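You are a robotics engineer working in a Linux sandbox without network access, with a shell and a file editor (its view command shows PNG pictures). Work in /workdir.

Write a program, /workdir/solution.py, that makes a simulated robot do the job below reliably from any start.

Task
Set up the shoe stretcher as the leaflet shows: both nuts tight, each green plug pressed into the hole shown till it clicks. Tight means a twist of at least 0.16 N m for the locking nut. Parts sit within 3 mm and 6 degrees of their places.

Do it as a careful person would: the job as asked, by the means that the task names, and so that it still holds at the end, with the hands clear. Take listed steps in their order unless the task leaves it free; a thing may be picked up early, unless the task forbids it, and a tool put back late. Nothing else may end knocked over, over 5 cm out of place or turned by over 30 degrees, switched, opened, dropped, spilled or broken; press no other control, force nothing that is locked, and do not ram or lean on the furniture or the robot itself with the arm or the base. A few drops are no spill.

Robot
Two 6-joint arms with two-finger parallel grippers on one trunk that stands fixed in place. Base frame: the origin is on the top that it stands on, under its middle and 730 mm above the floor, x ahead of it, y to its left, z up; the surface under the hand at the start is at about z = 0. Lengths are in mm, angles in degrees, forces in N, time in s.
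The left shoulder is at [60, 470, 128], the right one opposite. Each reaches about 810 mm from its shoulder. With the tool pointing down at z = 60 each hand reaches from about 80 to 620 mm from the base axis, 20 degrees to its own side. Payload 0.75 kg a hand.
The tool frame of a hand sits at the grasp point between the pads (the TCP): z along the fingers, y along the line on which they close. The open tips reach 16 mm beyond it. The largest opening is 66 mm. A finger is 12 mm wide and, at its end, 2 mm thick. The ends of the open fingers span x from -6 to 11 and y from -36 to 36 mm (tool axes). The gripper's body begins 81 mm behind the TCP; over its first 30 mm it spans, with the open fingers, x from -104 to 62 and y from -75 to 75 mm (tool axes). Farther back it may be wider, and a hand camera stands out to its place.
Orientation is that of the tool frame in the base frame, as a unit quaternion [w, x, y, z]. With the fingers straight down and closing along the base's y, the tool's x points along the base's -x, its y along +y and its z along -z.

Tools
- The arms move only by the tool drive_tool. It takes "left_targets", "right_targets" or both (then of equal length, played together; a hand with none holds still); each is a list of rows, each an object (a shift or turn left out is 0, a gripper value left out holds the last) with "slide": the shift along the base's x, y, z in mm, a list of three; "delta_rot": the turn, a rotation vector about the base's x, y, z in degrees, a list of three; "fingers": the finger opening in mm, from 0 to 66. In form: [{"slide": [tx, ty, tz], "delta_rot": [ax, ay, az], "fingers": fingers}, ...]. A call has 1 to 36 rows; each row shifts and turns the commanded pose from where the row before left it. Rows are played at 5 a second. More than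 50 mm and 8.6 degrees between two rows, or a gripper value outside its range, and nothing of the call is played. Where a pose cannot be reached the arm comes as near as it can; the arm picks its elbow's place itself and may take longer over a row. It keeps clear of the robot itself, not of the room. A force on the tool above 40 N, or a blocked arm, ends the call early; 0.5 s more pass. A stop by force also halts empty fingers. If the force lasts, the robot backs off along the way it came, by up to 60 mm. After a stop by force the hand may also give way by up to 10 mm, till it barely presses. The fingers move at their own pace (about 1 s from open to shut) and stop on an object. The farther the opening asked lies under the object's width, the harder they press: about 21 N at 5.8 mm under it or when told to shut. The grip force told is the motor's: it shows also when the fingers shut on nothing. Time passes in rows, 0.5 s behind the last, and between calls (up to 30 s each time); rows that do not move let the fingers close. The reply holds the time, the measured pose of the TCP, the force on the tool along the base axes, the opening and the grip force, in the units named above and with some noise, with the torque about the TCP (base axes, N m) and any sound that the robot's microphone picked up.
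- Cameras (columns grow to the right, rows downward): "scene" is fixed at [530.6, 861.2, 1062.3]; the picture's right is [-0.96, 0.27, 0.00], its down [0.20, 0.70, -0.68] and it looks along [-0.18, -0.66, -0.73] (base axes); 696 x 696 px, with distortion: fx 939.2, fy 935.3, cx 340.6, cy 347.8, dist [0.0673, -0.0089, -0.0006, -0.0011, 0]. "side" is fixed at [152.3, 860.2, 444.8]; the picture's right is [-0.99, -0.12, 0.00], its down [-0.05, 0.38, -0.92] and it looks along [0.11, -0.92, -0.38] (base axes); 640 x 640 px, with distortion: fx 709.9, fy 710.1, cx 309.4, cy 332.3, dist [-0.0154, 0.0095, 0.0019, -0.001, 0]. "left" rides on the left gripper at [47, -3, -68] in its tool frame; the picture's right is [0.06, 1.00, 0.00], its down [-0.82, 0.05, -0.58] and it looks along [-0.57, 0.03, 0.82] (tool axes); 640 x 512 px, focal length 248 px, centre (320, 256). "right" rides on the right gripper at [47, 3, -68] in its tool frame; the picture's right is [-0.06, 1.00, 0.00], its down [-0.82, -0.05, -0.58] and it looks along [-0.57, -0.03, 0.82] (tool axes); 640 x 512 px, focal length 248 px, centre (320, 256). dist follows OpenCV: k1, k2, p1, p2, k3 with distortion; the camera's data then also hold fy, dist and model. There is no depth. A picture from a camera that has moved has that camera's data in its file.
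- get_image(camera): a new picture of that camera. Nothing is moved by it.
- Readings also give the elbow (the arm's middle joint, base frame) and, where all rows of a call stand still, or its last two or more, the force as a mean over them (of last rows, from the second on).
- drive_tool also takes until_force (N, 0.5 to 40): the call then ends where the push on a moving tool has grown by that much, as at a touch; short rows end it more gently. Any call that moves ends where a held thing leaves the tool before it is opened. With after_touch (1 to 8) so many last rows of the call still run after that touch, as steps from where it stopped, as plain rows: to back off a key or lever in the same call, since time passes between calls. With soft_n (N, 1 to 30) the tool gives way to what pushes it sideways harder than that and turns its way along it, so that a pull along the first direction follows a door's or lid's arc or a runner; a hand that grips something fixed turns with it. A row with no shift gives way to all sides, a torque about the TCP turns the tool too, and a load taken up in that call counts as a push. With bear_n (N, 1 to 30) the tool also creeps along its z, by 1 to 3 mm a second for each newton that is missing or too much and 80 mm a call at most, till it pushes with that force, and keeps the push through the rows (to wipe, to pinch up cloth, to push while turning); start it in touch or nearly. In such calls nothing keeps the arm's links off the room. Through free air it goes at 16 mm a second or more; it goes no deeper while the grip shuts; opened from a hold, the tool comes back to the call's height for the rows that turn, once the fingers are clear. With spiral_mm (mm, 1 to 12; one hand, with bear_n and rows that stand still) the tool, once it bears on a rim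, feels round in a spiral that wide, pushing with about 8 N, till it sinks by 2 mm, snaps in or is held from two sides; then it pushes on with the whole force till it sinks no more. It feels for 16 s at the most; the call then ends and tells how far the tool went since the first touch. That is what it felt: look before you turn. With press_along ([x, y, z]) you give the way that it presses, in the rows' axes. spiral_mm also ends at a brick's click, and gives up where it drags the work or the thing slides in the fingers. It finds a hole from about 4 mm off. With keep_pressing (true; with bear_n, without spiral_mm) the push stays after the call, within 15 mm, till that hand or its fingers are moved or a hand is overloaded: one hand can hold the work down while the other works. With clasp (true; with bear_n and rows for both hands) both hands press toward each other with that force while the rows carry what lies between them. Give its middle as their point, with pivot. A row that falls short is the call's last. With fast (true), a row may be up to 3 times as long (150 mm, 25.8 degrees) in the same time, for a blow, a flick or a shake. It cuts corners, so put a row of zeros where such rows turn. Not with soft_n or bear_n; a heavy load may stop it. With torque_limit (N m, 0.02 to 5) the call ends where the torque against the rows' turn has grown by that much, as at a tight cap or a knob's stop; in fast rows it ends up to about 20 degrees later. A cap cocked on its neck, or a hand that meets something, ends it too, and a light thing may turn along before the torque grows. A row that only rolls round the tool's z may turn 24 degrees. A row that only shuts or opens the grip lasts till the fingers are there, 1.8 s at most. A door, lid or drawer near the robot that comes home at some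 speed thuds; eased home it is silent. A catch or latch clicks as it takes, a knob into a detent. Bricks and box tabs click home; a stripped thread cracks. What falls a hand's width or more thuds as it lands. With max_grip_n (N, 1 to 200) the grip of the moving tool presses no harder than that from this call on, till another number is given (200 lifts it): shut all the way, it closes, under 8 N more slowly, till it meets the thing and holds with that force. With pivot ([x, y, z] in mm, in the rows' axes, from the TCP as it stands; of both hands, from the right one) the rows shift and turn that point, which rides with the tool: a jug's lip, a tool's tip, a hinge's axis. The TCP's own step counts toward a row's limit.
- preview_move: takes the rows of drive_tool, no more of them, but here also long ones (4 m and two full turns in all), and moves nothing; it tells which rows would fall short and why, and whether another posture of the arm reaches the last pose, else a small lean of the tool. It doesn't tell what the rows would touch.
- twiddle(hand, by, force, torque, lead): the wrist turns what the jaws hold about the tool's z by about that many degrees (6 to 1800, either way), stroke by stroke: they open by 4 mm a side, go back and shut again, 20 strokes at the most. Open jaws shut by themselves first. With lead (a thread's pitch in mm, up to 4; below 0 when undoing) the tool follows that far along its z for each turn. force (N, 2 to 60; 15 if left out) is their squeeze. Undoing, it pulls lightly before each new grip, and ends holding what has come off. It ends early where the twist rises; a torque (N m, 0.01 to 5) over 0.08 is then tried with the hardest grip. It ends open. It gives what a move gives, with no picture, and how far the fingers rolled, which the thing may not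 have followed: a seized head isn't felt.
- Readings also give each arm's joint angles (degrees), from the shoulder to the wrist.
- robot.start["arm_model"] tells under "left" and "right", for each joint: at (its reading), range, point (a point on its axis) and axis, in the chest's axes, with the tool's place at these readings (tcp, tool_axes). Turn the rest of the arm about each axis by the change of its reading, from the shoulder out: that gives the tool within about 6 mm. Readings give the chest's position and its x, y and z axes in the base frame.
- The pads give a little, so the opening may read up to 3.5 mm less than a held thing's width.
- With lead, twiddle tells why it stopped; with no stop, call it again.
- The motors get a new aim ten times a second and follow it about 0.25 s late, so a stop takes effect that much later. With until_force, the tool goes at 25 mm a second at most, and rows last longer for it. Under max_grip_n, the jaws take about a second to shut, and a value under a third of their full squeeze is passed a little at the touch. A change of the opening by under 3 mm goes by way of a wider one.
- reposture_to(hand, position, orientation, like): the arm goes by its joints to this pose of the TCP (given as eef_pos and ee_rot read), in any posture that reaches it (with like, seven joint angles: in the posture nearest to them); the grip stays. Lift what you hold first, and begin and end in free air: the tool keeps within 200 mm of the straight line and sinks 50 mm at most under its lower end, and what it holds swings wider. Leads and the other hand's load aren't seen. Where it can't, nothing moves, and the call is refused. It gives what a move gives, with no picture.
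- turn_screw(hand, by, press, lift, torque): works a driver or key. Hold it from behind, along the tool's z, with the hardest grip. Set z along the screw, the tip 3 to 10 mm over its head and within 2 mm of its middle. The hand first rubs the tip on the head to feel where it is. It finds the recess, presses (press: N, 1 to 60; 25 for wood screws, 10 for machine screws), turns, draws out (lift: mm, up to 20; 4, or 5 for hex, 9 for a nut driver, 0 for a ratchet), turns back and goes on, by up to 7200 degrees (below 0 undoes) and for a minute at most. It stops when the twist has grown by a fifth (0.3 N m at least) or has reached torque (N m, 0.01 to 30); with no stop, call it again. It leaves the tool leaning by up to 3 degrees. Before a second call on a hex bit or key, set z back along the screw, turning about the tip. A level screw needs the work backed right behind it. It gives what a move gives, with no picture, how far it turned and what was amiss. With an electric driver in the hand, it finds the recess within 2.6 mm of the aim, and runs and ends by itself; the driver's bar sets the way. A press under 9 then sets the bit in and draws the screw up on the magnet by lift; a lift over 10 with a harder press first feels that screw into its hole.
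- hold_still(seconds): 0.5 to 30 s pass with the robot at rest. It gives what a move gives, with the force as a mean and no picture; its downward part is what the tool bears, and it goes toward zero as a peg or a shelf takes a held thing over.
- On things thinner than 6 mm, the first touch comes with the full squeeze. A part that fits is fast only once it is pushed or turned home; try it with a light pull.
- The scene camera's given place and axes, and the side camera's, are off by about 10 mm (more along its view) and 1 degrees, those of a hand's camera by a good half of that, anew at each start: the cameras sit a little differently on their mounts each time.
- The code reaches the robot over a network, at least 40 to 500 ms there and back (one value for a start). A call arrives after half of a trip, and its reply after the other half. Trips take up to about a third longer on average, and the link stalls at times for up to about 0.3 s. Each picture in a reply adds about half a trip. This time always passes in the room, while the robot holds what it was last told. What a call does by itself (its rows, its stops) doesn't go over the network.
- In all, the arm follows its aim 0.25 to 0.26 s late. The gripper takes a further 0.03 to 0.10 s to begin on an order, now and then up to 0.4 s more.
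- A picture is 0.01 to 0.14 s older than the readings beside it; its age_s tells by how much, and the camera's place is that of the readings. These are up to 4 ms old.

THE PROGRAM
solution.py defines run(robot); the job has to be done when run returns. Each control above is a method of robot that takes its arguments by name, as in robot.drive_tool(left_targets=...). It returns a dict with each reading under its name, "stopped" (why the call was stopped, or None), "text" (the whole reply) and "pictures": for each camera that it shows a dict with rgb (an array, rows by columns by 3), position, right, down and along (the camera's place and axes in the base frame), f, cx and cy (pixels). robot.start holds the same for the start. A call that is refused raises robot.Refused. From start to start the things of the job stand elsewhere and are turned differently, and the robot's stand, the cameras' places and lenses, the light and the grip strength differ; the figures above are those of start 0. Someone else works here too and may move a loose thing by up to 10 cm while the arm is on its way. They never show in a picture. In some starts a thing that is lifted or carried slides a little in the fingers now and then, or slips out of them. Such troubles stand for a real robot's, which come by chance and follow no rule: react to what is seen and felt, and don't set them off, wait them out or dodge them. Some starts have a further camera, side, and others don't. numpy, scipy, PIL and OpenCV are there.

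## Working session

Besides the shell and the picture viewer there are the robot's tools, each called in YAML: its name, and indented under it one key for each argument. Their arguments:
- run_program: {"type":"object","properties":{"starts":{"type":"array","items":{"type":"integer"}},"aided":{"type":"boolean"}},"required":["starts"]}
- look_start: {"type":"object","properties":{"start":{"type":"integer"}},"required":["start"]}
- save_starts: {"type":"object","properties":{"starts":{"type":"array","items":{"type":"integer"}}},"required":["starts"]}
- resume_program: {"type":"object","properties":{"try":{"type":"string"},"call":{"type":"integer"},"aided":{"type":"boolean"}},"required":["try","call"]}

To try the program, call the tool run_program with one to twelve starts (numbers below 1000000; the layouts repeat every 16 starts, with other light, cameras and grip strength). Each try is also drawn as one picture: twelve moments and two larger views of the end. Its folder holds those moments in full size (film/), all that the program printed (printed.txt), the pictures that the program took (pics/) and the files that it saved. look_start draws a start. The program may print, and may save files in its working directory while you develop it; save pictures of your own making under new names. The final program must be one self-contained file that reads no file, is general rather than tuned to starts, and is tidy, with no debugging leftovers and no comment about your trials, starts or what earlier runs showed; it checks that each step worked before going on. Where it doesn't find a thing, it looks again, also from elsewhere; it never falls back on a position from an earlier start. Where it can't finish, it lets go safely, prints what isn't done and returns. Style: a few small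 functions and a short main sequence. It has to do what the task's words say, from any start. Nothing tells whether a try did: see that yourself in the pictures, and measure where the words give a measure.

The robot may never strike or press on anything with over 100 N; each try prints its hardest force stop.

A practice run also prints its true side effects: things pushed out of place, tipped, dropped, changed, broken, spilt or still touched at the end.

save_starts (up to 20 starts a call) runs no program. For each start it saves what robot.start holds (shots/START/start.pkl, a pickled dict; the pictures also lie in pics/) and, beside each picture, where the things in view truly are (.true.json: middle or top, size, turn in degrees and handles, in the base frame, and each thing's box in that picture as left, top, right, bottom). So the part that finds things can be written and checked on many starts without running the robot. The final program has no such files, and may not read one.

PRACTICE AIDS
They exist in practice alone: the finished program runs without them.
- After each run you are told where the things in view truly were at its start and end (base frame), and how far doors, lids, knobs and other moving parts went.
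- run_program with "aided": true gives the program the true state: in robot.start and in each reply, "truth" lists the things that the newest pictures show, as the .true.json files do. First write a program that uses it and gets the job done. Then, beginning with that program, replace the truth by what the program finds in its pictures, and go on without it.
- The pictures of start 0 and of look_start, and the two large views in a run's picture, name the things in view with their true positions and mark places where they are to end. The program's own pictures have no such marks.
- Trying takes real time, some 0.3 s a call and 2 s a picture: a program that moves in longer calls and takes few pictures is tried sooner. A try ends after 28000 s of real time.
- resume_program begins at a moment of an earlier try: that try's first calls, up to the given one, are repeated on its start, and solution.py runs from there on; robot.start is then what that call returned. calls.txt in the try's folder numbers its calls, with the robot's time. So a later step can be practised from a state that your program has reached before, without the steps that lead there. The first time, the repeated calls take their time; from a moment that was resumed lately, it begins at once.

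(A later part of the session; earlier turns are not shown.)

```bash
cd /workdir; cat > tl.sh <<'E'
# tighten log of a run dir
awk '/  tighten/{p=1} /GOAL/{if(p)print;p=0} p' runs/$1/log.txt | grep -v "look#" | sed 's/ | stopped in row.*hand)//; s/; the commanded.*//; s/locking nut/nut/' | cut -c1-${2:-140}
E
sh tl.sh 018_start42; sh tl.sh 018_start34 | grep -v "nut sup"
```

```text
  tighten right lean 0 [  43.   36.   60.   -5.   86. -160.]
    axis [-0.64 -0.76  0.66 -0.15 -0.22 -0.03]
    stroke 0 0 [-0.2  0.   0.6 -0.1  0.1  0. ]
      spun [ 0.3 -0.4 -2.4] twist 0.05 open 27.3 grip 9.3 F [-0.9 -0.5  2.1]
    #35 nut sup 0.66 at [ 95.7 -72.6  87.1] t2 d [ 0.3 -0.6 -2.3] | true [-0.5  0.5 -0.1] t0 y45
    stroke 1 314.5695803177622 [-0.2 -0.2 -0.4 -0.3  0.2  0.2]
      spun [ 0.  -0.8  3.3] twist 0.08 open 27.3 grip 8.6 F [ 2.2  1.2 -0.5]
    #36 nut sup 0.69 at [ 95.6 -72.6  86.4] t2 d [-0.1 -0.  -0.7] | true [-0.4  0.5 -0.4] t0 y89
    stroke 2 629.335316683479 [-0.8 -0.4 -3.   0.1  0.6 -0.2]
      spun [ 0.6 -0.2 -4. ] twist 0.03 open 27.1 grip 8.6 F [-2.4 -2.9  0.6]
    #37 nut sup 0.66 at [ 95.7 -72.5  84.8] t1 d [ 0.1  0.1 -1.6] | true [-0.5  0.4 -0.8] t0 y135
    stroke 3 943.689427634949 [-0.2  0.4  1.8  0.3 -0.  -0. ]
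      spun [-0.1 -0.4  3.4] twist 0.05 open 27.1 grip 8.6 F [7.3 5.5 0.9]
    #38 nut sup 0.67 at [ 95.7 -72.6  84.4] t1 d [ 0.  -0.1 -0.4] | true [-0.5  0.5 -1.4] t0 y179
    stroke 4 1258.391443182507 [-0.1  0.4 -0.5  0.1  0.1 -0.1]
      spun [ 0.3 -1.2 -2.7] twist 0.06 open 27.6 grip 8.8 F [-3.  -3.   1.3]
    #39 nut sup 0.70 at [ 95.7 -72.5  83. ] t1 d [ 0.   0.1 -1.4] | true [-0.5  0.4 -1. ] t0 y-136
    stroke 5 1573.0944123404338 [0.  0.6 2.3 0.  0.1 0.2]
      spun [0.3 0.1 2.6] twist 0.05 open 27.3 grip 8.8 F [ 3.1  2.3 -0.3]
    #40 nut sup 0.66 at [ 95.6 -72.4  82.5] t1 d [-0.   0.1 -0.5] | true [-0.5  0.3 -1.5] t0 y-91
    stroke 6 1888.0285088279907 [-0.5 -0.2 -1.5 -0.1  0.1  0.2]
      spun [ 1.  -0.5 -2.7] twist 0.06 open 26.9 grip 9.2 F [2.2 2.8 0.5]
    #41 nut sup 0.57 at [ 95.7 -72.5  81.4] t1 d [ 0.1 -0.1 -1. ] | true [-0.6  0.4 -1.4] t0 y67
    stroke 7 2089.5210531330335 [-0.   0.8 -0.3  0.1  0.3  0.2]
   [252 drive_tool t412] stopped in row 3 (right hand): the torque grew by the amount asked
      final spin -67.9 lag 0.8 twist 0.17 [ 94.4 -73.6 103.5] open 28.7 grip 33.1 F [6.  5.3 1.1]
      final spin -67.7 lag 1.5 twist 0.26 [ 94.4 -73.6 103.5] open 28.7 grip 33.1 F [ 4.5  3.1 -0.7]
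      final spin -66.7 lag 1.6 twist 0.26 [ 94.4 -73.5 103.6] open 28.7 grip 32.9 F [0.5 0.2 0.2]
      final spin -65.5 lag 1.3 twist 0.19 [ 94.4 -73.5 103.6] open 28.6 grip 32.7 F [3.6 2.1 0.1]
      final spin -64.6 lag 1.5 twist 0.21 [ 94.3 -73.5 103.6] open 28.6 grip 33.1 F [ 4.6  3.8 -0.2]
      final spin -62.1 lag -0.1 twist 0.00 [ 94.3 -73.9 103.6] open 28.1 grip 32.9 F [ 2.9  2.1 -0.2]
      final spin -61.5 lag 0.4 twist 0.07 [ 94.3 -74.  103.6] open 27.9 grip 33.4 F [4.1 3.4 0.9]
      final spin -60.8 lag 0.7 twist 0.11 [ 94.5 -74.  103.8] open 27.8 grip 33.1 F [ 0.1 -1.1  0. ]
      final spin -60.2 lag 1.1 twist 0.17 [ 94.4 -74.  103.8] open 27.8 grip 33.0 F [-1.1 -0.3 -0.4]
      final spin -59.1 lag 0.9 twist 0.12 [ 94.4 -73.7 103.9] open 27.8 grip 33.3 F [-0.2 -0.5  0.7]
      final spin -58.0 lag 0.8 twist 0.13 [ 94.2 -73.6 103.9] open 27.7 grip 33.4 F [ 0.2  0.4 -0.1]
      final spin -56.8 lag 0.7 twist 0.13 [ 94.2 -73.4 103.8] open 27.3 grip 33.4 F [ 4.6  4.5 -0.3]
      final spin -55.9 lag 0.8 twist 0.08 [ 94.2 -73.5 103.8] open 27.3 grip 32.8 F [ 0.7  1.7 -0.7]
      final spin -54.3 lag 0.1 twist 0.03 [ 94.2 -73.5 103.8] open 27.1 grip 33.4 F [4.1 3.6 0.1]
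      final spin -53.7 lag 0.5 twist 0.10 [ 94.2 -73.4 104. ] open 27.2 grip 33.2 F [-2.5 -1.3  0. ]
      final spin -52.8 lag 0.6 twist 0.10 [ 94.1 -73.2 103.8] open 27.0 grip 32.6 F [8.4 7.4 2.3]
      final spin -52.4 lag 1.2 twist 0.11 [ 94.1 -73.2 103.9] open 27.0 grip 32.6 F [ 5.6  4.3 -0.2]
      final spin -51.6 lag 1.5 twist 0.20 [ 94.1 -73.2 103.9] open 26.9 grip 33.1 F [5.1 3.8 0.4]
      final spin -50.9 lag 1.7 twist 0.29 [ 94.1 -73.1 103.9] open 26.8 grip 32.8 F [ 5.   4.2 -0.5]
      final spin -50.0 lag 1.8 twist 0.30 [ 94.2 -73.1 104. ] open 26.8 grip 32.9 F [-3.2 -4.   0.1]
    #42 nut sup 0.62 at [ 95.7 -72.4  81.3] t1 d [-0.   0.1 -0.1] | true [-0.6  0.3 -1.3] t0 y-22
    stroke 8 2199.6534023654713 [ 0.6  0.  -0.9  0.4  0.4  0.1]
   [281 drive_tool t446] stopped in row 3 (right hand): the torque grew by the amount asked
      final spin -158.8 lag 0.9 twist 0.10 [ 96.9 -72.9 102.2] open 29.0 grip 32.8 F [3.  3.2 0. ]
      final spin -158.5 lag 1.7 twist 0.20 [ 96.9 -72.9 102.2] open 29.0 grip 32.8 F [ 1.4  0.7 -1. ]
      final spin -157.6 lag 1.7 twist 0.24 [ 96.9 -72.9 102.2] open 28.7 grip 33.2 F [-0.4 -0.5 -2.2]
      final spin -155.5 lag 0.7 twist 0.09 [ 97.2 -73.1 102.3] open 28.3 grip 32.5 F [ 2.5  2.2 -1.9]
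      final spin -154.9 lag 1.0 twist 0.16 [ 97.2 -73.2 102.2] open 28.2 grip 32.9 F [ 5.1  3.9 -0.3]
      final spin -154.2 lag 1.3 twist 0.23 [ 97.3 -73.2 102.1] open 28.3 grip 33.4 F [4.2 4.1 0.5]
      final spin -153.2 lag 1.4 twist 0.22 [ 97.2 -73.2 102.2] open 28.3 grip 33.7 F [4.5 3.3 0.3]
      final spin -152.4 lag 1.5 twist 0.22 [ 97.  -73.3 102.1] open 28.2 grip 33.3 F [4.3 2.9 1.8]
      final spin -151.2 lag 1.3 twist 0.17 [ 96.9 -73.3 102.1] open 28.1 grip 33.1 F [3.5 3.8 0.1]
      final spin -149.9 lag 1.0 twist 0.15 [ 96.8 -73.4 102.1] open 27.8 grip 32.4 F [4.  3.2 0.7]
      final spin -148.8 lag 0.9 twist 0.10 [ 96.6 -73.4 102.1] open 27.6 grip 33.1 F [-2.  -0.9 -2.9]
      final spin -147.7 lag 0.8 twist 0.07 [ 96.2 -73.4 102. ] open 27.3 grip 33.1 F [ 2.7  3.1 -0.3]
      final spin -146.8 lag 0.9 twist 0.14 [ 96.  -73.4 102. ] open 27.3 grip 33.4 F [ 0.9  0.4 -1.4]
      final spin -145.3 lag 0.4 twist 0.05 [ 95.9 -73.6 102.1] open 27.6 grip 33.2 F [ 2.1  1.7 -0.4]
      final spin -144.3 lag 0.5 twist 0.10 [ 95.9 -73.6 102.1] open 27.1 grip 33.1 F [-2.6 -2.  -2.9]
      final spin -143.7 lag 0.8 twist 0.14 [ 95.8 -73.5 102.1] open 27.1 grip 32.9 F [-3.2 -3.9 -2.7]
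      final spin -142.8 lag 1.0 twist 0.16 [ 95.8 -73.5 102.1] open 27.1 grip 32.9 F [-4.  -3.7 -4.1]
      final spin -142.2 lag 1.3 twist 0.21 [ 95.9 -73.5 102.1] open 27.0 grip 32.9 F [-3.1 -4.  -4.5]
      final spin -141.5 lag 1.6 twist 0.27 [ 95.9 -73.5 102.2] open 27.0 grip 33.2 F [-3.4 -5.  -3.9]
      final spin -140.8 lag 1.9 twist 0.33 [ 95.8 -73.4 102.2] open 26.7 grip 33.2 F [-4.3 -4.8 -4.2]
    #43 nut sup 0.63 at [ 95.8 -72.4  81.3] t1 d [ 0.1 -0.  -0. ] | true [-0.7  0.3 -1.3] t0 y-22
    stroke 9 2219.132746117335 [-0.2  0.5 -0.3  0.5  0.1 -0.2]
   [307 drive_tool t477] stopped in row 3 (right hand): the torque grew by the amount asked
      final spin -158.8 lag 0.8 twist 0.05 [ 97.5 -72.7 102.9] open 28.3 grip 33.2 F [3.  1.7 0.8]
      final spin -157.6 lag 0.5 twist 0.04 [ 97.5 -72.9 102.8] open 28.1 grip 32.7 F [ 5.2  4.9 -0.1]
      final spin -156.7 lag 0.7 twist 0.09 [ 97.5 -72.9 102.8] open 28.1 grip 32.8 F [6.  4.  2.2]
      final spin -156.5 lag 1.4 twist 0.20 [ 97.5 -72.8 102.8] open 28.1 grip 33.1 F [4.9 4.5 0.4]
      final spin -155.6 lag 1.5 twist 0.26 [ 97.5 -72.8 102.9] open 28.0 grip 33.3 F [ 0.  -0.3  0.1]
      final spin -154.5 lag 1.5 twist 0.23 [ 97.4 -72.9 102.9] open 28.0 grip 33.1 F [-0.7 -0.9 -0.4]
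      final spin -153.6 lag 1.5 twist 0.18 [ 97.2 -72.9 102.8] open 28.1 grip 33.3 F [-0.4 -1.1  0.8]
      final spin -152.4 lag 1.3 twist 0.20 [ 97.  -73.  102.8] open 28.0 grip 33.2 F [-0.7 -1.7  0. ]
      final spin -151.1 lag 1.1 twist 0.14 [ 96.6 -73.2 102.9] open 28.1 grip 33.3 F [-2.1 -1.2 -0.1]
      final spin -150.0 lag 0.9 twist 0.15 [ 96.4 -73.3 103. ] open 27.6 grip 33.0 F [-4.9 -4.2 -0.4]
      final spin -149.1 lag 1.0 twist 0.14 [ 96.3 -73.3 103. ] open 27.4 grip 33.4 F [-4.7 -3.1 -0.2]
      final spin -147.7 lag 0.7 twist 0.10 [ 96.1 -73.4 103. ] open 27.3 grip 32.2 F [-3.6 -4.7  0.9]
      final spin -147.1 lag 1.0 twist 0.09 [ 96.2 -73.5 102.8] open 27.7 grip 33.0 F [-7.  -5.9  0. ]
      final spin -145.9 lag 0.8 twist 0.04 [ 96.2 -73.5 102.8] open 27.3 grip 33.5 F [0.6 1.2 0.7]
      final spin -144.4 lag 0.3 twist 0.06 [ 96.1 -73.5 102.8] open 27.1 grip 33.8 F [-6.4 -7.6 -0.1]
      final spin -143.8 lag 0.7 twist 0.07 [ 96.  -73.5 102.9] open 26.9 grip 33.0 F [-6.4 -6.5  0.1]
      final spin -143.2 lag 1.1 twist 0.12 [ 96.1 -73.5 102.9] open 26.8 grip 33.8 F [-6.6 -6.6 -0.2]
      final spin -142.3 lag 1.2 twist 0.15 [ 96.2 -73.5 102.8] open 26.7 grip 32.8 F [ 0.5  0.5 -0.1]
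      final spin -141.4 lag 1.4 twist 0.18 [ 96.2 -73.5 102.9] open 26.7 grip 33.1 F [0.2 0.9 0.2]
      final spin -140.8 lag 1.7 twist 0.25 [ 96.4 -73.5 102.9] open 26.7 grip 32.7 F [-0.2  0.6  0.5]
    #44 nut sup 0.60 at [ 95.6 -72.3  81.1] t1 d [-0.1  0.1 -0.2] | true [-0.6  0.2 -1.1] t0 y-22
    stroke 10 2238.1943320772257 [ 0.2  0.6  0.7  0.4  0.  -0.3]
   [333 drive_tool t508] stopped in row 3 (right hand): the torque grew by the amount asked
      final spin -157.5 lag 0.6 twist 0.10 [ 98.1 -72.7 103.6] open 28.5 grip 32.9 F [ 3.2  2.6 -0.5]
      final spin -157.4 lag 1.5 twist 0.17 [ 98.1 -72.7 103.6] open 28.5 grip 32.8 F [ 1.   0.7 -1.5]
      final spin -156.7 lag 1.8 twist 0.30 [ 98.  -72.8 103.6] open 28.5 grip 33.0 F [-0.2 -0.4  0.2]
      final spin -155.6 lag 1.7 twist 0.27 [ 97.8 -72.9 103.6] open 28.4 grip 33.1 F [-1.3 -1.5 -0.4]
      final spin -154.7 lag 1.8 twist 0.22 [ 97.6 -72.9 103.6] open 28.4 grip 32.9 F [-1.6 -1.6  0.1]
      final spin -153.5 lag 1.6 twist 0.27 [ 97.4 -72.8 104. ] open 28.3 grip 33.2 F [-0.8 -0.6  0.2]
      final spin -152.4 lag 1.5 twist 0.21 [ 97.1 -72.9 104. ] open 28.2 grip 32.9 F [-1.4 -1.5  0.5]
      final spin -150.9 lag 1.0 twist 0.17 [ 96.8 -73.  104. ] open 27.8 grip 33.4 F [-5.5 -5.8  0.2]
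      final spin -150.0 lag 1.1 twist 0.18 [ 96.6 -73.3 103.7] open 27.7 grip 32.6 F [-4.7 -3.6  0. ]
      final spin -148.9 lag 1.0 twist 0.12 [ 96.4 -73.3 103.8] open 27.7 grip 33.2 F [-7.8 -8.1  0.3]
      final spin -146.9 lag 0.0 twist -0.03 [ 96.9 -73.3 103.6] open 27.4 grip 33.0 F [-4.9 -4.1 -0.8]
      final spin -146.5 lag 0.6 twist 0.09 [ 96.9 -73.4 103.7] open 27.4 grip 33.5 F [-4.1 -3.   0.5]
      final spin -145.5 lag 0.6 twist 0.12 [ 96.9 -73.3 103.7] open 27.1 grip 33.3 F [-3.6 -3.6 -0.5]
      final spin -144.6 lag 0.7 twist 0.10 [ 96.9 -73.4 103.7] open 27.0 grip 33.1 F [-3.9 -4.2 -0.5]
      final spin -143.7 lag 0.8 twist 0.13 [ 96.9 -73.4 103.7] open 26.9 grip 33.1 F [-2.8 -3.9  0.3]
      final spin -142.7 lag 0.8 twist 0.17 [ 96.9 -73.4 103.7] open 26.8 grip 33.3 F [-5.3 -4.9  0.1]
      final spin -142.1 lag 1.2 twist 0.17 [ 97.  -73.4 103.7] open 26.8 grip 33.0 F [-4.3 -4.4 -0.1]
      final spin -141.4 lag 1.5 twist 0.24 [ 97.  -73.4 103.8] open 26.8 grip 33.3 F [-4.3 -6.  -0.1]
      final spin -140.6 lag 1.7 twist 0.27 [ 97.1 -73.4 103.8] open 26.6 grip 32.7 F [2.  2.6 2.3]
      final spin -140.1 lag 2.2 twist 0.30 [ 97.1 -73.3 104. ] open 26.6 grip 32.6 F [-3.8 -4.3  0.1]
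    #45 nut sup 0.68 at [ 95.4 -72.3  80.8] t0 d [-0.2 -0.1 -0.3] | true [-0.4  0.3 -0.8] t0 y-22
    stroke 11 2257.8066252993153 [ 1.2  0.8  0.5  0.5 -0.3 -0.3]
   [359 drive_tool t540] stopped in row 3 (right hand): the torque grew by the amount asked
      final spin -157.6 lag 0.8 twist 0.14 [ 98.3 -72.4 103.7] open 28.5 grip 33.7 F [ 0.7  1.3 -0.1]
      final spin -157.3 lag 1.6 twist 0.22 [ 98.3 -72.5 103.7] open 28.5 grip 33.2 F [ 4.9  2.9 -0.6]
      final spin -156.8 lag 2.0 twist 0.27 [ 98.2 -72.5 103.7] open 28.5 grip 33.3 F [ 2.6  2.6 -0.2]
      final spin -156.0 lag 2.2 twist 0.25 [ 98.  -72.6 103.8] open 28.4 grip 32.6 F [-0.5 -1.6  0.4]
      final spin -154.4 lag 1.7 twist 0.20 [ 97.7 -72.7 103.6] open 27.9 grip 32.6 F [-1.6 -2.  -0.3]
      final spin -153.1 lag 1.3 twist 0.20 [ 97.5 -72.8 103.7] open 27.8 grip 33.0 F [-5.4 -6.3 -0.8]
      final spin -152.1 lag 1.3 twist 0.20 [ 97.4 -72.8 103.6] open 28.2 grip 33.2 F [0.7 0.4 0.5]
      final spin -151.3 lag 1.5 twist 0.23 [ 97.3 -72.8 103.7] open 28.0 grip 33.0 F [2.2 2.2 2.2]
      final spin -150.1 lag 1.4 twist 0.18 [ 97.1 -72.9 103.7] open 27.9 grip 32.1 F [2.6 3.2 1.6]
      final spin -148.9 lag 1.1 twist 0.09 [ 97.1 -73.  103.7] open 27.8 grip 33.3 F [2.6 2.2 1.7]
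      final spin -147.5 lag 0.7 twist 0.13 [ 97.4 -73.  103.8] open 27.4 grip 32.7 F [-3.2 -3.8  0.4]
      final spin -146.6 lag 0.9 twist 0.08 [ 97.5 -73.  103.8] open 27.3 grip 33.1 F [-2.7 -4.  -0.5]
      final spin -145.4 lag 0.7 twist 0.11 [ 97.5 -73.  103.8] open 26.9 grip 33.0 F [-4.5 -3.9 -1. ]
      final spin -144.5 lag 0.8 twist 0.10 [ 97.5 -73.  103.8] open 26.9 grip 32.9 F [-3.9 -4.5  0.8]
      final spin -143.8 lag 1.0 twist 0.17 [ 97.6 -73.  103.8] open 26.8 grip 32.8 F [-4.4 -3.9  0.5]
      final spin -142.8 lag 1.1 twist 0.15 [ 97.6 -73.  103.9] open 26.7 grip 33.2 F [-5.1 -4.7 -0.7]
      final spin -141.9 lag 1.1 twist 0.21 [ 97.6 -73.1 103.9] open 26.7 grip 32.3 F [-4.5 -5.3 -1. ]
      final spin -141.3 lag 1.6 twist 0.19 [ 97.5 -73.1 103.8] open 26.7 grip 33.4 F [3.4 1.5 1.9]
      final spin -140.4 lag 1.6 twist 0.28 [ 97.5 -73.  103.9] open 26.7 grip 32.9 F [-5.3 -5.8 -1.4]
      final spin -139.9 lag 2.1 twist 0.29 [ 97.5 -73.1 103.8] open 26.7 grip 32.9 F [2.8 1.  0.8]
    #46 nut sup 0.65 at [ 95.3 -72.2  80.6] t0 d [-0.1  0.1 -0.3] | true [-0.3  0.2 -0.6] t0 y-22
    turned 2277.6004065816733
    #47 nut sup 0.71 at [ 95.1 -72.3  81. ] t0 d [-0.1 -0.   0.4] | true [-0.1  0.3 -1. ] t0 y-22
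GOAL nut False t570
  tighten right lean 0 [  46.   43.   47.   -0.   89. -160.]
    axis [-0.53 -1.01 -0.02  0.08 -0.18 -0.11]
    stroke 0 0 [ 0.6 -0.5  3.6 -0.1 -0.5  0.3]
      spun [-0.1 -0.6  3.8] twist 0.05 open 27.8 grip 8.3 F [3.9 3.8 0.6]
    stroke 1 314.4040658685716 [-0.2 -0.7 -2.2  0.   0.5 -0.2]
      spun [-0.  -0.2 -4.1] twist 0.02 open 27.6 grip 8.4 F [3.9 3.6 3.1]
    stroke 2 629.2019237794806 [-0.8  0.  -1.6  0.6  0.2  0.4]
      spun [ 0.  -0.7 -0.1] twist 0.02 open 27.4 grip 8.8 F [ 8.7  7.2 -0.3]
    stroke 3 944.0182849510647 [-0.2  0.3  1.   0.6  0.2  0.5]
      spun [ 0.5 -0.3 -0.8] twist 0.05 open 27.2 grip 8.2 F [5.5 4.9 8.1]
    stroke 4 1258.795092673041 [-0.6  0.4  2.7 -0.4 -0.5  0.1]
      spun [-0.2 -1.   2.3] twist 0.03 open 27.3 grip 9.4 F [-6.4 -7.4 -0.1]
    stroke 5 1573.4768456357633 [ 0.2  0.2  1.6  0.2 -0.2  0. ]
      spun [ 0.4 -0.4  3.2] twist 0.07 open 27.3 grip 8.5 F [-0.7 -1.2 -1.5]
    stroke 6 1888.0123743862428 [-0.4 -0.3  0.8  0.3 -0.2  0.2]
      spun [ 0.4 -1.  -3.2] twist 0.01 open 27.2 grip 8.3 F [-5.8 -6.1 -0.5]
    stroke 7 2088.97983952341 [-1.  -0.3 -0.7  0.2  0.2  0.1]
   [265 drive_tool t460] stopped in row 35 (right hand): the torque grew by the amount asked
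      final spin -77.5 lag 0.9 twist 0.14 [ 93.8 -73.3 101.8] open 28.8 grip 33.4 F [-2.4 -2.7  0.1]
      final spin -77.3 lag 1.6 twist 0.20 [ 93.8 -73.3 101.8] open 28.8 grip 33.8 F [-3.  -2.7 -0.2]
      final spin -76.2 lag 1.5 twist 0.25 [ 93.8 -73.3 101.9] open 28.7 grip 33.3 F [-2.9 -4.1 -0.1]
      final spin -74.9 lag 1.2 twist 0.13 [ 93.8 -73.1 101.7] open 28.3 grip 33.1 F [ 9.9 10.1  4.5]
      final spin -74.0 lag 1.4 twist 0.16 [ 93.8 -73.1 101.7] open 28.3 grip 33.1 F [-2.4 -3.3  0.2]
      final spin -72.6 lag 1.0 twist 0.14 [ 93.7 -73.1 101.9] open 28.2 grip 32.7 F [-2.4 -2.1 -0.4]
      final spin -71.4 lag 0.8 twist 0.13 [ 93.7 -73.2 101.9] open 28.2 grip 33.0 F [-3.1 -3.3  0.7]
      final spin -70.6 lag 0.9 twist 0.08 [ 93.7 -73.1 102. ] open 28.1 grip 32.8 F [-7.8 -8.7 -2.7]
      final spin -68.6 lag -0.1 twist -0.06 [ 93.8 -73.4 101.9] open 27.8 grip 32.7 F [5.9 5.7 4.5]
      final spin -67.8 lag 0.1 twist 0.05 [ 93.9 -73.6 101.9] open 27.7 grip 33.0 F [4.8 3.  2. ]
      final spin -67.1 lag 0.4 twist -0.01 [ 94.1 -73.5 102. ] open 27.2 grip 32.8 F [5.8 7.3 4.8]
      final spin -66.4 lag 0.8 twist 0.06 [ 94.  -73.6 102. ] open 27.1 grip 33.1 F [4.2 4.2 0.7]
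      final spin -64.9 lag 0.2 twist 0.00 [ 93.9 -73.3 101.9] open 27.3 grip 33.4 F [8.7 9.  3.6]
      final spin -64.5 lag 0.8 twist 0.10 [ 93.8 -73.3 102. ] open 27.2 grip 33.0 F [-2.2 -2.6  0.1]
      final spin -63.7 lag 1.1 twist 0.15 [ 93.8 -73.2 102. ] open 26.7 grip 33.3 F [-7.1 -8.  -1. ]
      final spin -62.9 lag 1.2 twist 0.17 [ 93.8 -73.1 102.1] open 26.6 grip 33.0 F [-8.8 -7.4 -1.8]
      final spin -62.3 lag 1.6 twist 0.26 [ 93.8 -73.  102. ] open 26.6 grip 32.6 F [4.8 4.2 0.5]
      final spin -61.7 lag 2.1 twist 0.27 [ 93.6 -72.9 102.2] open 26.9 grip 32.7 F [3.9 5.8 1.2]
      final spin -61.1 lag 2.5 twist 0.37 [ 93.5 -72.8 102.3] open 26.9 grip 33.0 F [-2.8 -3.6  0.2]
      final spin -60.3 lag 2.6 twist 0.41 [ 93.6 -72.8 102.3] open 26.9 grip 32.3 F [-6.8 -9.5 -2.1]
    stroke 8 2188.728627949464 [ 0.2 -0.4  0.6  0.3  0.2  0. ]
   [293 drive_tool t499] stopped in row 3 (right hand): the torque grew by the amount asked
      final spin -156.4 lag 0.3 twist 0.02 [ 96.5 -73.5 101.4] open 27.2 grip 32.7 F [5.6 5.7 0.7]
      final spin -155.9 lag 0.8 twist 0.06 [ 96.6 -73.5 101.4] open 27.2 grip 32.5 F [4.7 4.3 2. ]
      final spin -154.8 lag 0.7 twist 0.08 [ 96.4 -73.6 101.5] open 27.2 grip 32.9 F [-8.9 -8.7 -7.6]
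      final spin -154.3 lag 1.2 twist 0.11 [ 96.3 -73.7 101.4] open 27.2 grip 32.9 F [5.8 5.5 1.4]
      final spin -153.6 lag 1.5 twist 0.21 [ 96.3 -73.7 101.4] open 27.1 grip 33.0 F [4.8 5.2 1. ]
      final spin -152.7 lag 1.6 twist 0.20 [ 96.4 -73.6 101.4] open 27.1 grip 32.9 F [5.1 5.8 1.8]
      final spin -152.0 lag 1.9 twist 0.26 [ 96.5 -73.6 101.4] open 26.5 grip 33.1 F [5.2 5.2 2.4]
      final spin -151.0 lag 1.9 twist 0.31 [ 96.5 -73.5 101.4] open 26.5 grip 33.4 F [5.5 5.3 1.5]
      final spin -150.5 lag 2.4 twist 0.38 [ 96.4 -73.5 101.4] open 26.5 grip 32.9 F [-2.8 -3.1 -4.9]
      final spin -149.8 lag 2.7 twist 0.44 [ 96.3 -73.5 101.5] open 26.9 grip 33.1 F [-1.3 -1.9 -4.1]
      final spin -149.3 lag 3.2 twist 0.45 [ 96.4 -73.5 101.5] open 26.9 grip 33.4 F [5.7 6.2 1.9]
    turned 2199.4866757545387
GOAL nut True t519
  tighten left lean 2 [ 47.  45.  43.  -3.  90. 160.]
    axis [ 0.07  0.51 -0.13 -0.09 -0.18 -0.04]
    stroke 0 0 [-0.1  0.2  0.9  0.1  0.2 -0.3]
      spun [-0.3  0.6  1.6] twist 0.03 open 27.0 grip 9.6 F [ 1.4 -1.8 -0.1]
    stroke 1 314.4326220001869 [ 0.2  0.9  1.3  0.2 -0.  -0.1]
      spun [-0.1  0.5  1.9] twist 0.05 open 27.2 grip 9.1 F [ 3.  -3.8  1.2]
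    stroke 2 629.1750441874476 [ 0.3  0.1 -1.  -0.5  0.4  0.1]
      spun [ 0.4  0.4 -0.3] twist 0.04 open 27.2 grip 9.6 F [ 7.4 -7.  -0.6]
    stroke 3 944.012443887274 [-0.3  0.7 -3.8  0.1  0.5 -0.2]
      spun [-0.6  0.6 -5.2] twist 0.04 open 27.5 grip 9.0 F [-7.4  8.2  0.7]
    stroke 4 1258.2936571156247 [ 0.2  0.3  0.9 -0.1 -0.3  0.2]
      spun [0.2 0.5 5.3] twist 0.07 open 27.4 grip 8.9 F [ 1.4 -1.8 -2.8]
    stroke 5 1572.704218545864 [-0.4  0.5 -1.1 -0.2  0.1  0.2]
      spun [-0.9  1.2 -6.9] twist 0.08 open 27.4 grip 8.6 F [ 2.3 -2.9  2.1]
    stroke 6 1887.2186634998798 [-0.2 -0.6 -0.2 -0.2 -0.1 -0.2]
      spun [-0.4  0.2 -1.5] twist 0.08 open 29.3 grip 8.0 F [-0.4  1.2  0.2]
    stroke 7 2089.510291808866 [-0.5  0.5 -2.7 -0.2  0.2 -0. ]
   [412 drive_tool t738] stopped in row 31 (left hand): the torque grew by the amount asked
      final spin 85.5 lag 0.8 twist 0.11 [ 95.2  73.2 100. ] open 26.7 grip 33.3 F [-3.   2.6 -0.4]
      final spin 84.6 lag 0.9 twist 0.16 [ 95.2  73.2 100. ] open 26.7 grip 33.1 F [-1.4  1.6 -0.1]
      final spin 83.5 lag 0.8 twist 0.06 [ 95.2  73.2 100. ] open 26.7 grip 32.6 F [-1.3  1.7 -0.1]
      final spin 82.4 lag 0.8 twist 0.07 [ 95.2  73.2 100. ] open 26.7 grip 32.8 F [-1.9  3.3  0.6]
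      final spin 81.5 lag 0.8 twist 0.08 [ 95.2  73.2 100. ] open 26.7 grip 33.2 F [-2.3  1.9  0.3]
      final spin 80.1 lag 0.5 twist 0.03 [ 95.2  73.2 100. ] open 26.7 grip 33.2 F [-2.3  2.1 -0.1]
      final spin 78.9 lag 0.3 twist 0.06 [ 95.1  73.2 100. ] open 26.7 grip 32.7 F [-2.   2.8  0.5]
      final spin 78.3 lag 0.6 twist 0.04 [ 95.1  73.2 100.1] open 26.7 grip 33.3 F [-2.8  2.9  0. ]
      final spin 77.3 lag 0.6 twist 0.02 [ 95.1  73.2 100.1] open 26.7 grip 33.6 F [-8.2  9.  -3. ]
      final spin 76.2 lag 0.5 twist 0.06 [ 95.1  73.2 100. ] open 26.7 grip 33.3 F [ 4.9 -6.8  1.2]
      final spin 75.0 lag 0.3 twist 0.04 [ 95.   73.1 100. ] open 26.7 grip 33.4 F [ 11.2 -11.6   5.6]
      final spin 74.0 lag 0.3 twist 0.09 [ 95.1  73.1 100. ] open 26.7 grip 32.8 F [-2.7  2.5 -0.6]
      final spin 73.0 lag 0.3 twist 0.06 [ 95.1  73.  100.1] open 26.7 grip 33.4 F [-7.9  9.  -2.8]
      final spin 72.4 lag 0.8 twist 0.10 [ 95.   73.1 100. ] open 26.7 grip 33.1 F [ 10.8 -11.    4.7]
      final spin 71.2 lag 0.6 twist 0.04 [ 95.1  73.1 100. ] open 26.7 grip 32.7 F [-1.8  1.5  0. ]
      final spin 70.3 lag 0.7 twist 0.03 [ 95.1  73.1 100.1] open 26.7 grip 32.9 F [-8.4  8.7 -3.6]
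      final spin 69.1 lag 0.5 twist 0.06 [ 95.1  73.1 100. ] open 26.7 grip 32.4 F [ 5.6 -6.6  1. ]
      final spin 68.2 lag 0.6 twist 0.03 [ 95.   73.1 100. ] open 26.7 grip 33.5 F [ 10.8 -11.6   5.1]
      final spin 67.1 lag 0.4 twist 0.03 [ 95.1  73.1 100. ] open 26.7 grip 33.2 F [-2.2  2.1  0.6]
      final spin 65.9 lag 0.2 twist 0.05 [ 95.   73.1 100. ] open 26.7 grip 33.1 F [-2.1  2.1 -0.3]
    stroke 8 2183.654034066252 [ 0.3  0.7 -1.4 -0.1  0.1 -0.3]
   [438 drive_tool t778] stopped in row 12 (left hand): the torque grew by the amount asked
      final spin 132.9 lag 0.8 twist 0.12 [ 94.8  73.3 100.8] open 27.0 grip 33.0 F [  9.2 -10.7   4.6]
      final spin 132.5 lag 1.5 twist 0.20 [ 94.8  73.3 100.8] open 27.0 grip 33.0 F [-0.2  1.7  0.5]
      final spin 131.6 lag 1.6 twist 0.25 [ 94.9  73.5 100.9] open 27.0 grip 32.9 F [-8.3  7.5 -1.7]
      final spin 131.0 lag 2.0 twist 0.28 [ 94.9  73.6 100.8] open 26.5 grip 33.0 F [-7.9  8.1 -1.4]
      final spin 130.4 lag 2.4 twist 0.38 [ 95.   73.7 101.1] open 26.5 grip 33.0 F [-8.7  9.1 -0.8]
      final spin 129.8 lag 2.8 twist 0.41 [ 95.1  73.8 101.1] open 26.5 grip 33.1 F [-8.7  7.6 -0.4]
      final spin 129.1 lag 3.1 twist 0.50 [ 95.1  73.9 101.1] open 26.9 grip 33.4 F [-7.1  6.3 -0.5]
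    turned 2214.1682772257755
GOAL nut True t792
```

```bash
cd /workdir; ls; wc -l src/*.py devlog.py
```

```text
ba.py
devlib.py
devlog.py
dv.py
exp.py
geo.py
lay.py
mk.sh
mock.py
mock0.py
mont.py
pics
plot.py
runs
shots
solution.py
src
start0
t1.py
t10.py
t11.py
t12.py
t13.py
t14.py
t15.py
t16.py
t17.py
t18.py
t19.py
t2.py
t20.py
t21.py
t22.py
t23.py
t24.py
t25.py
t26.py
t27.py
t28.py
t29.py
t3.py
t30.py
t31.py
t32.py
t33.py
t34.py
t35.py
t36.py
t4.py
t5.py
t6.py
t7.py
t8.py
t9.py
tl.sh
tmp
   77 src/a_geom.py
  217 src/b_fit.py
  100 src/c_shapes.py
   33 src/d_kin.py
  239 src/e_arm.py
  161 src/f_find.py
  139 src/g_plan.py
  350 src/h_work.py
   25 src/i_main.py
   77 devlog.py
 1418 total
```

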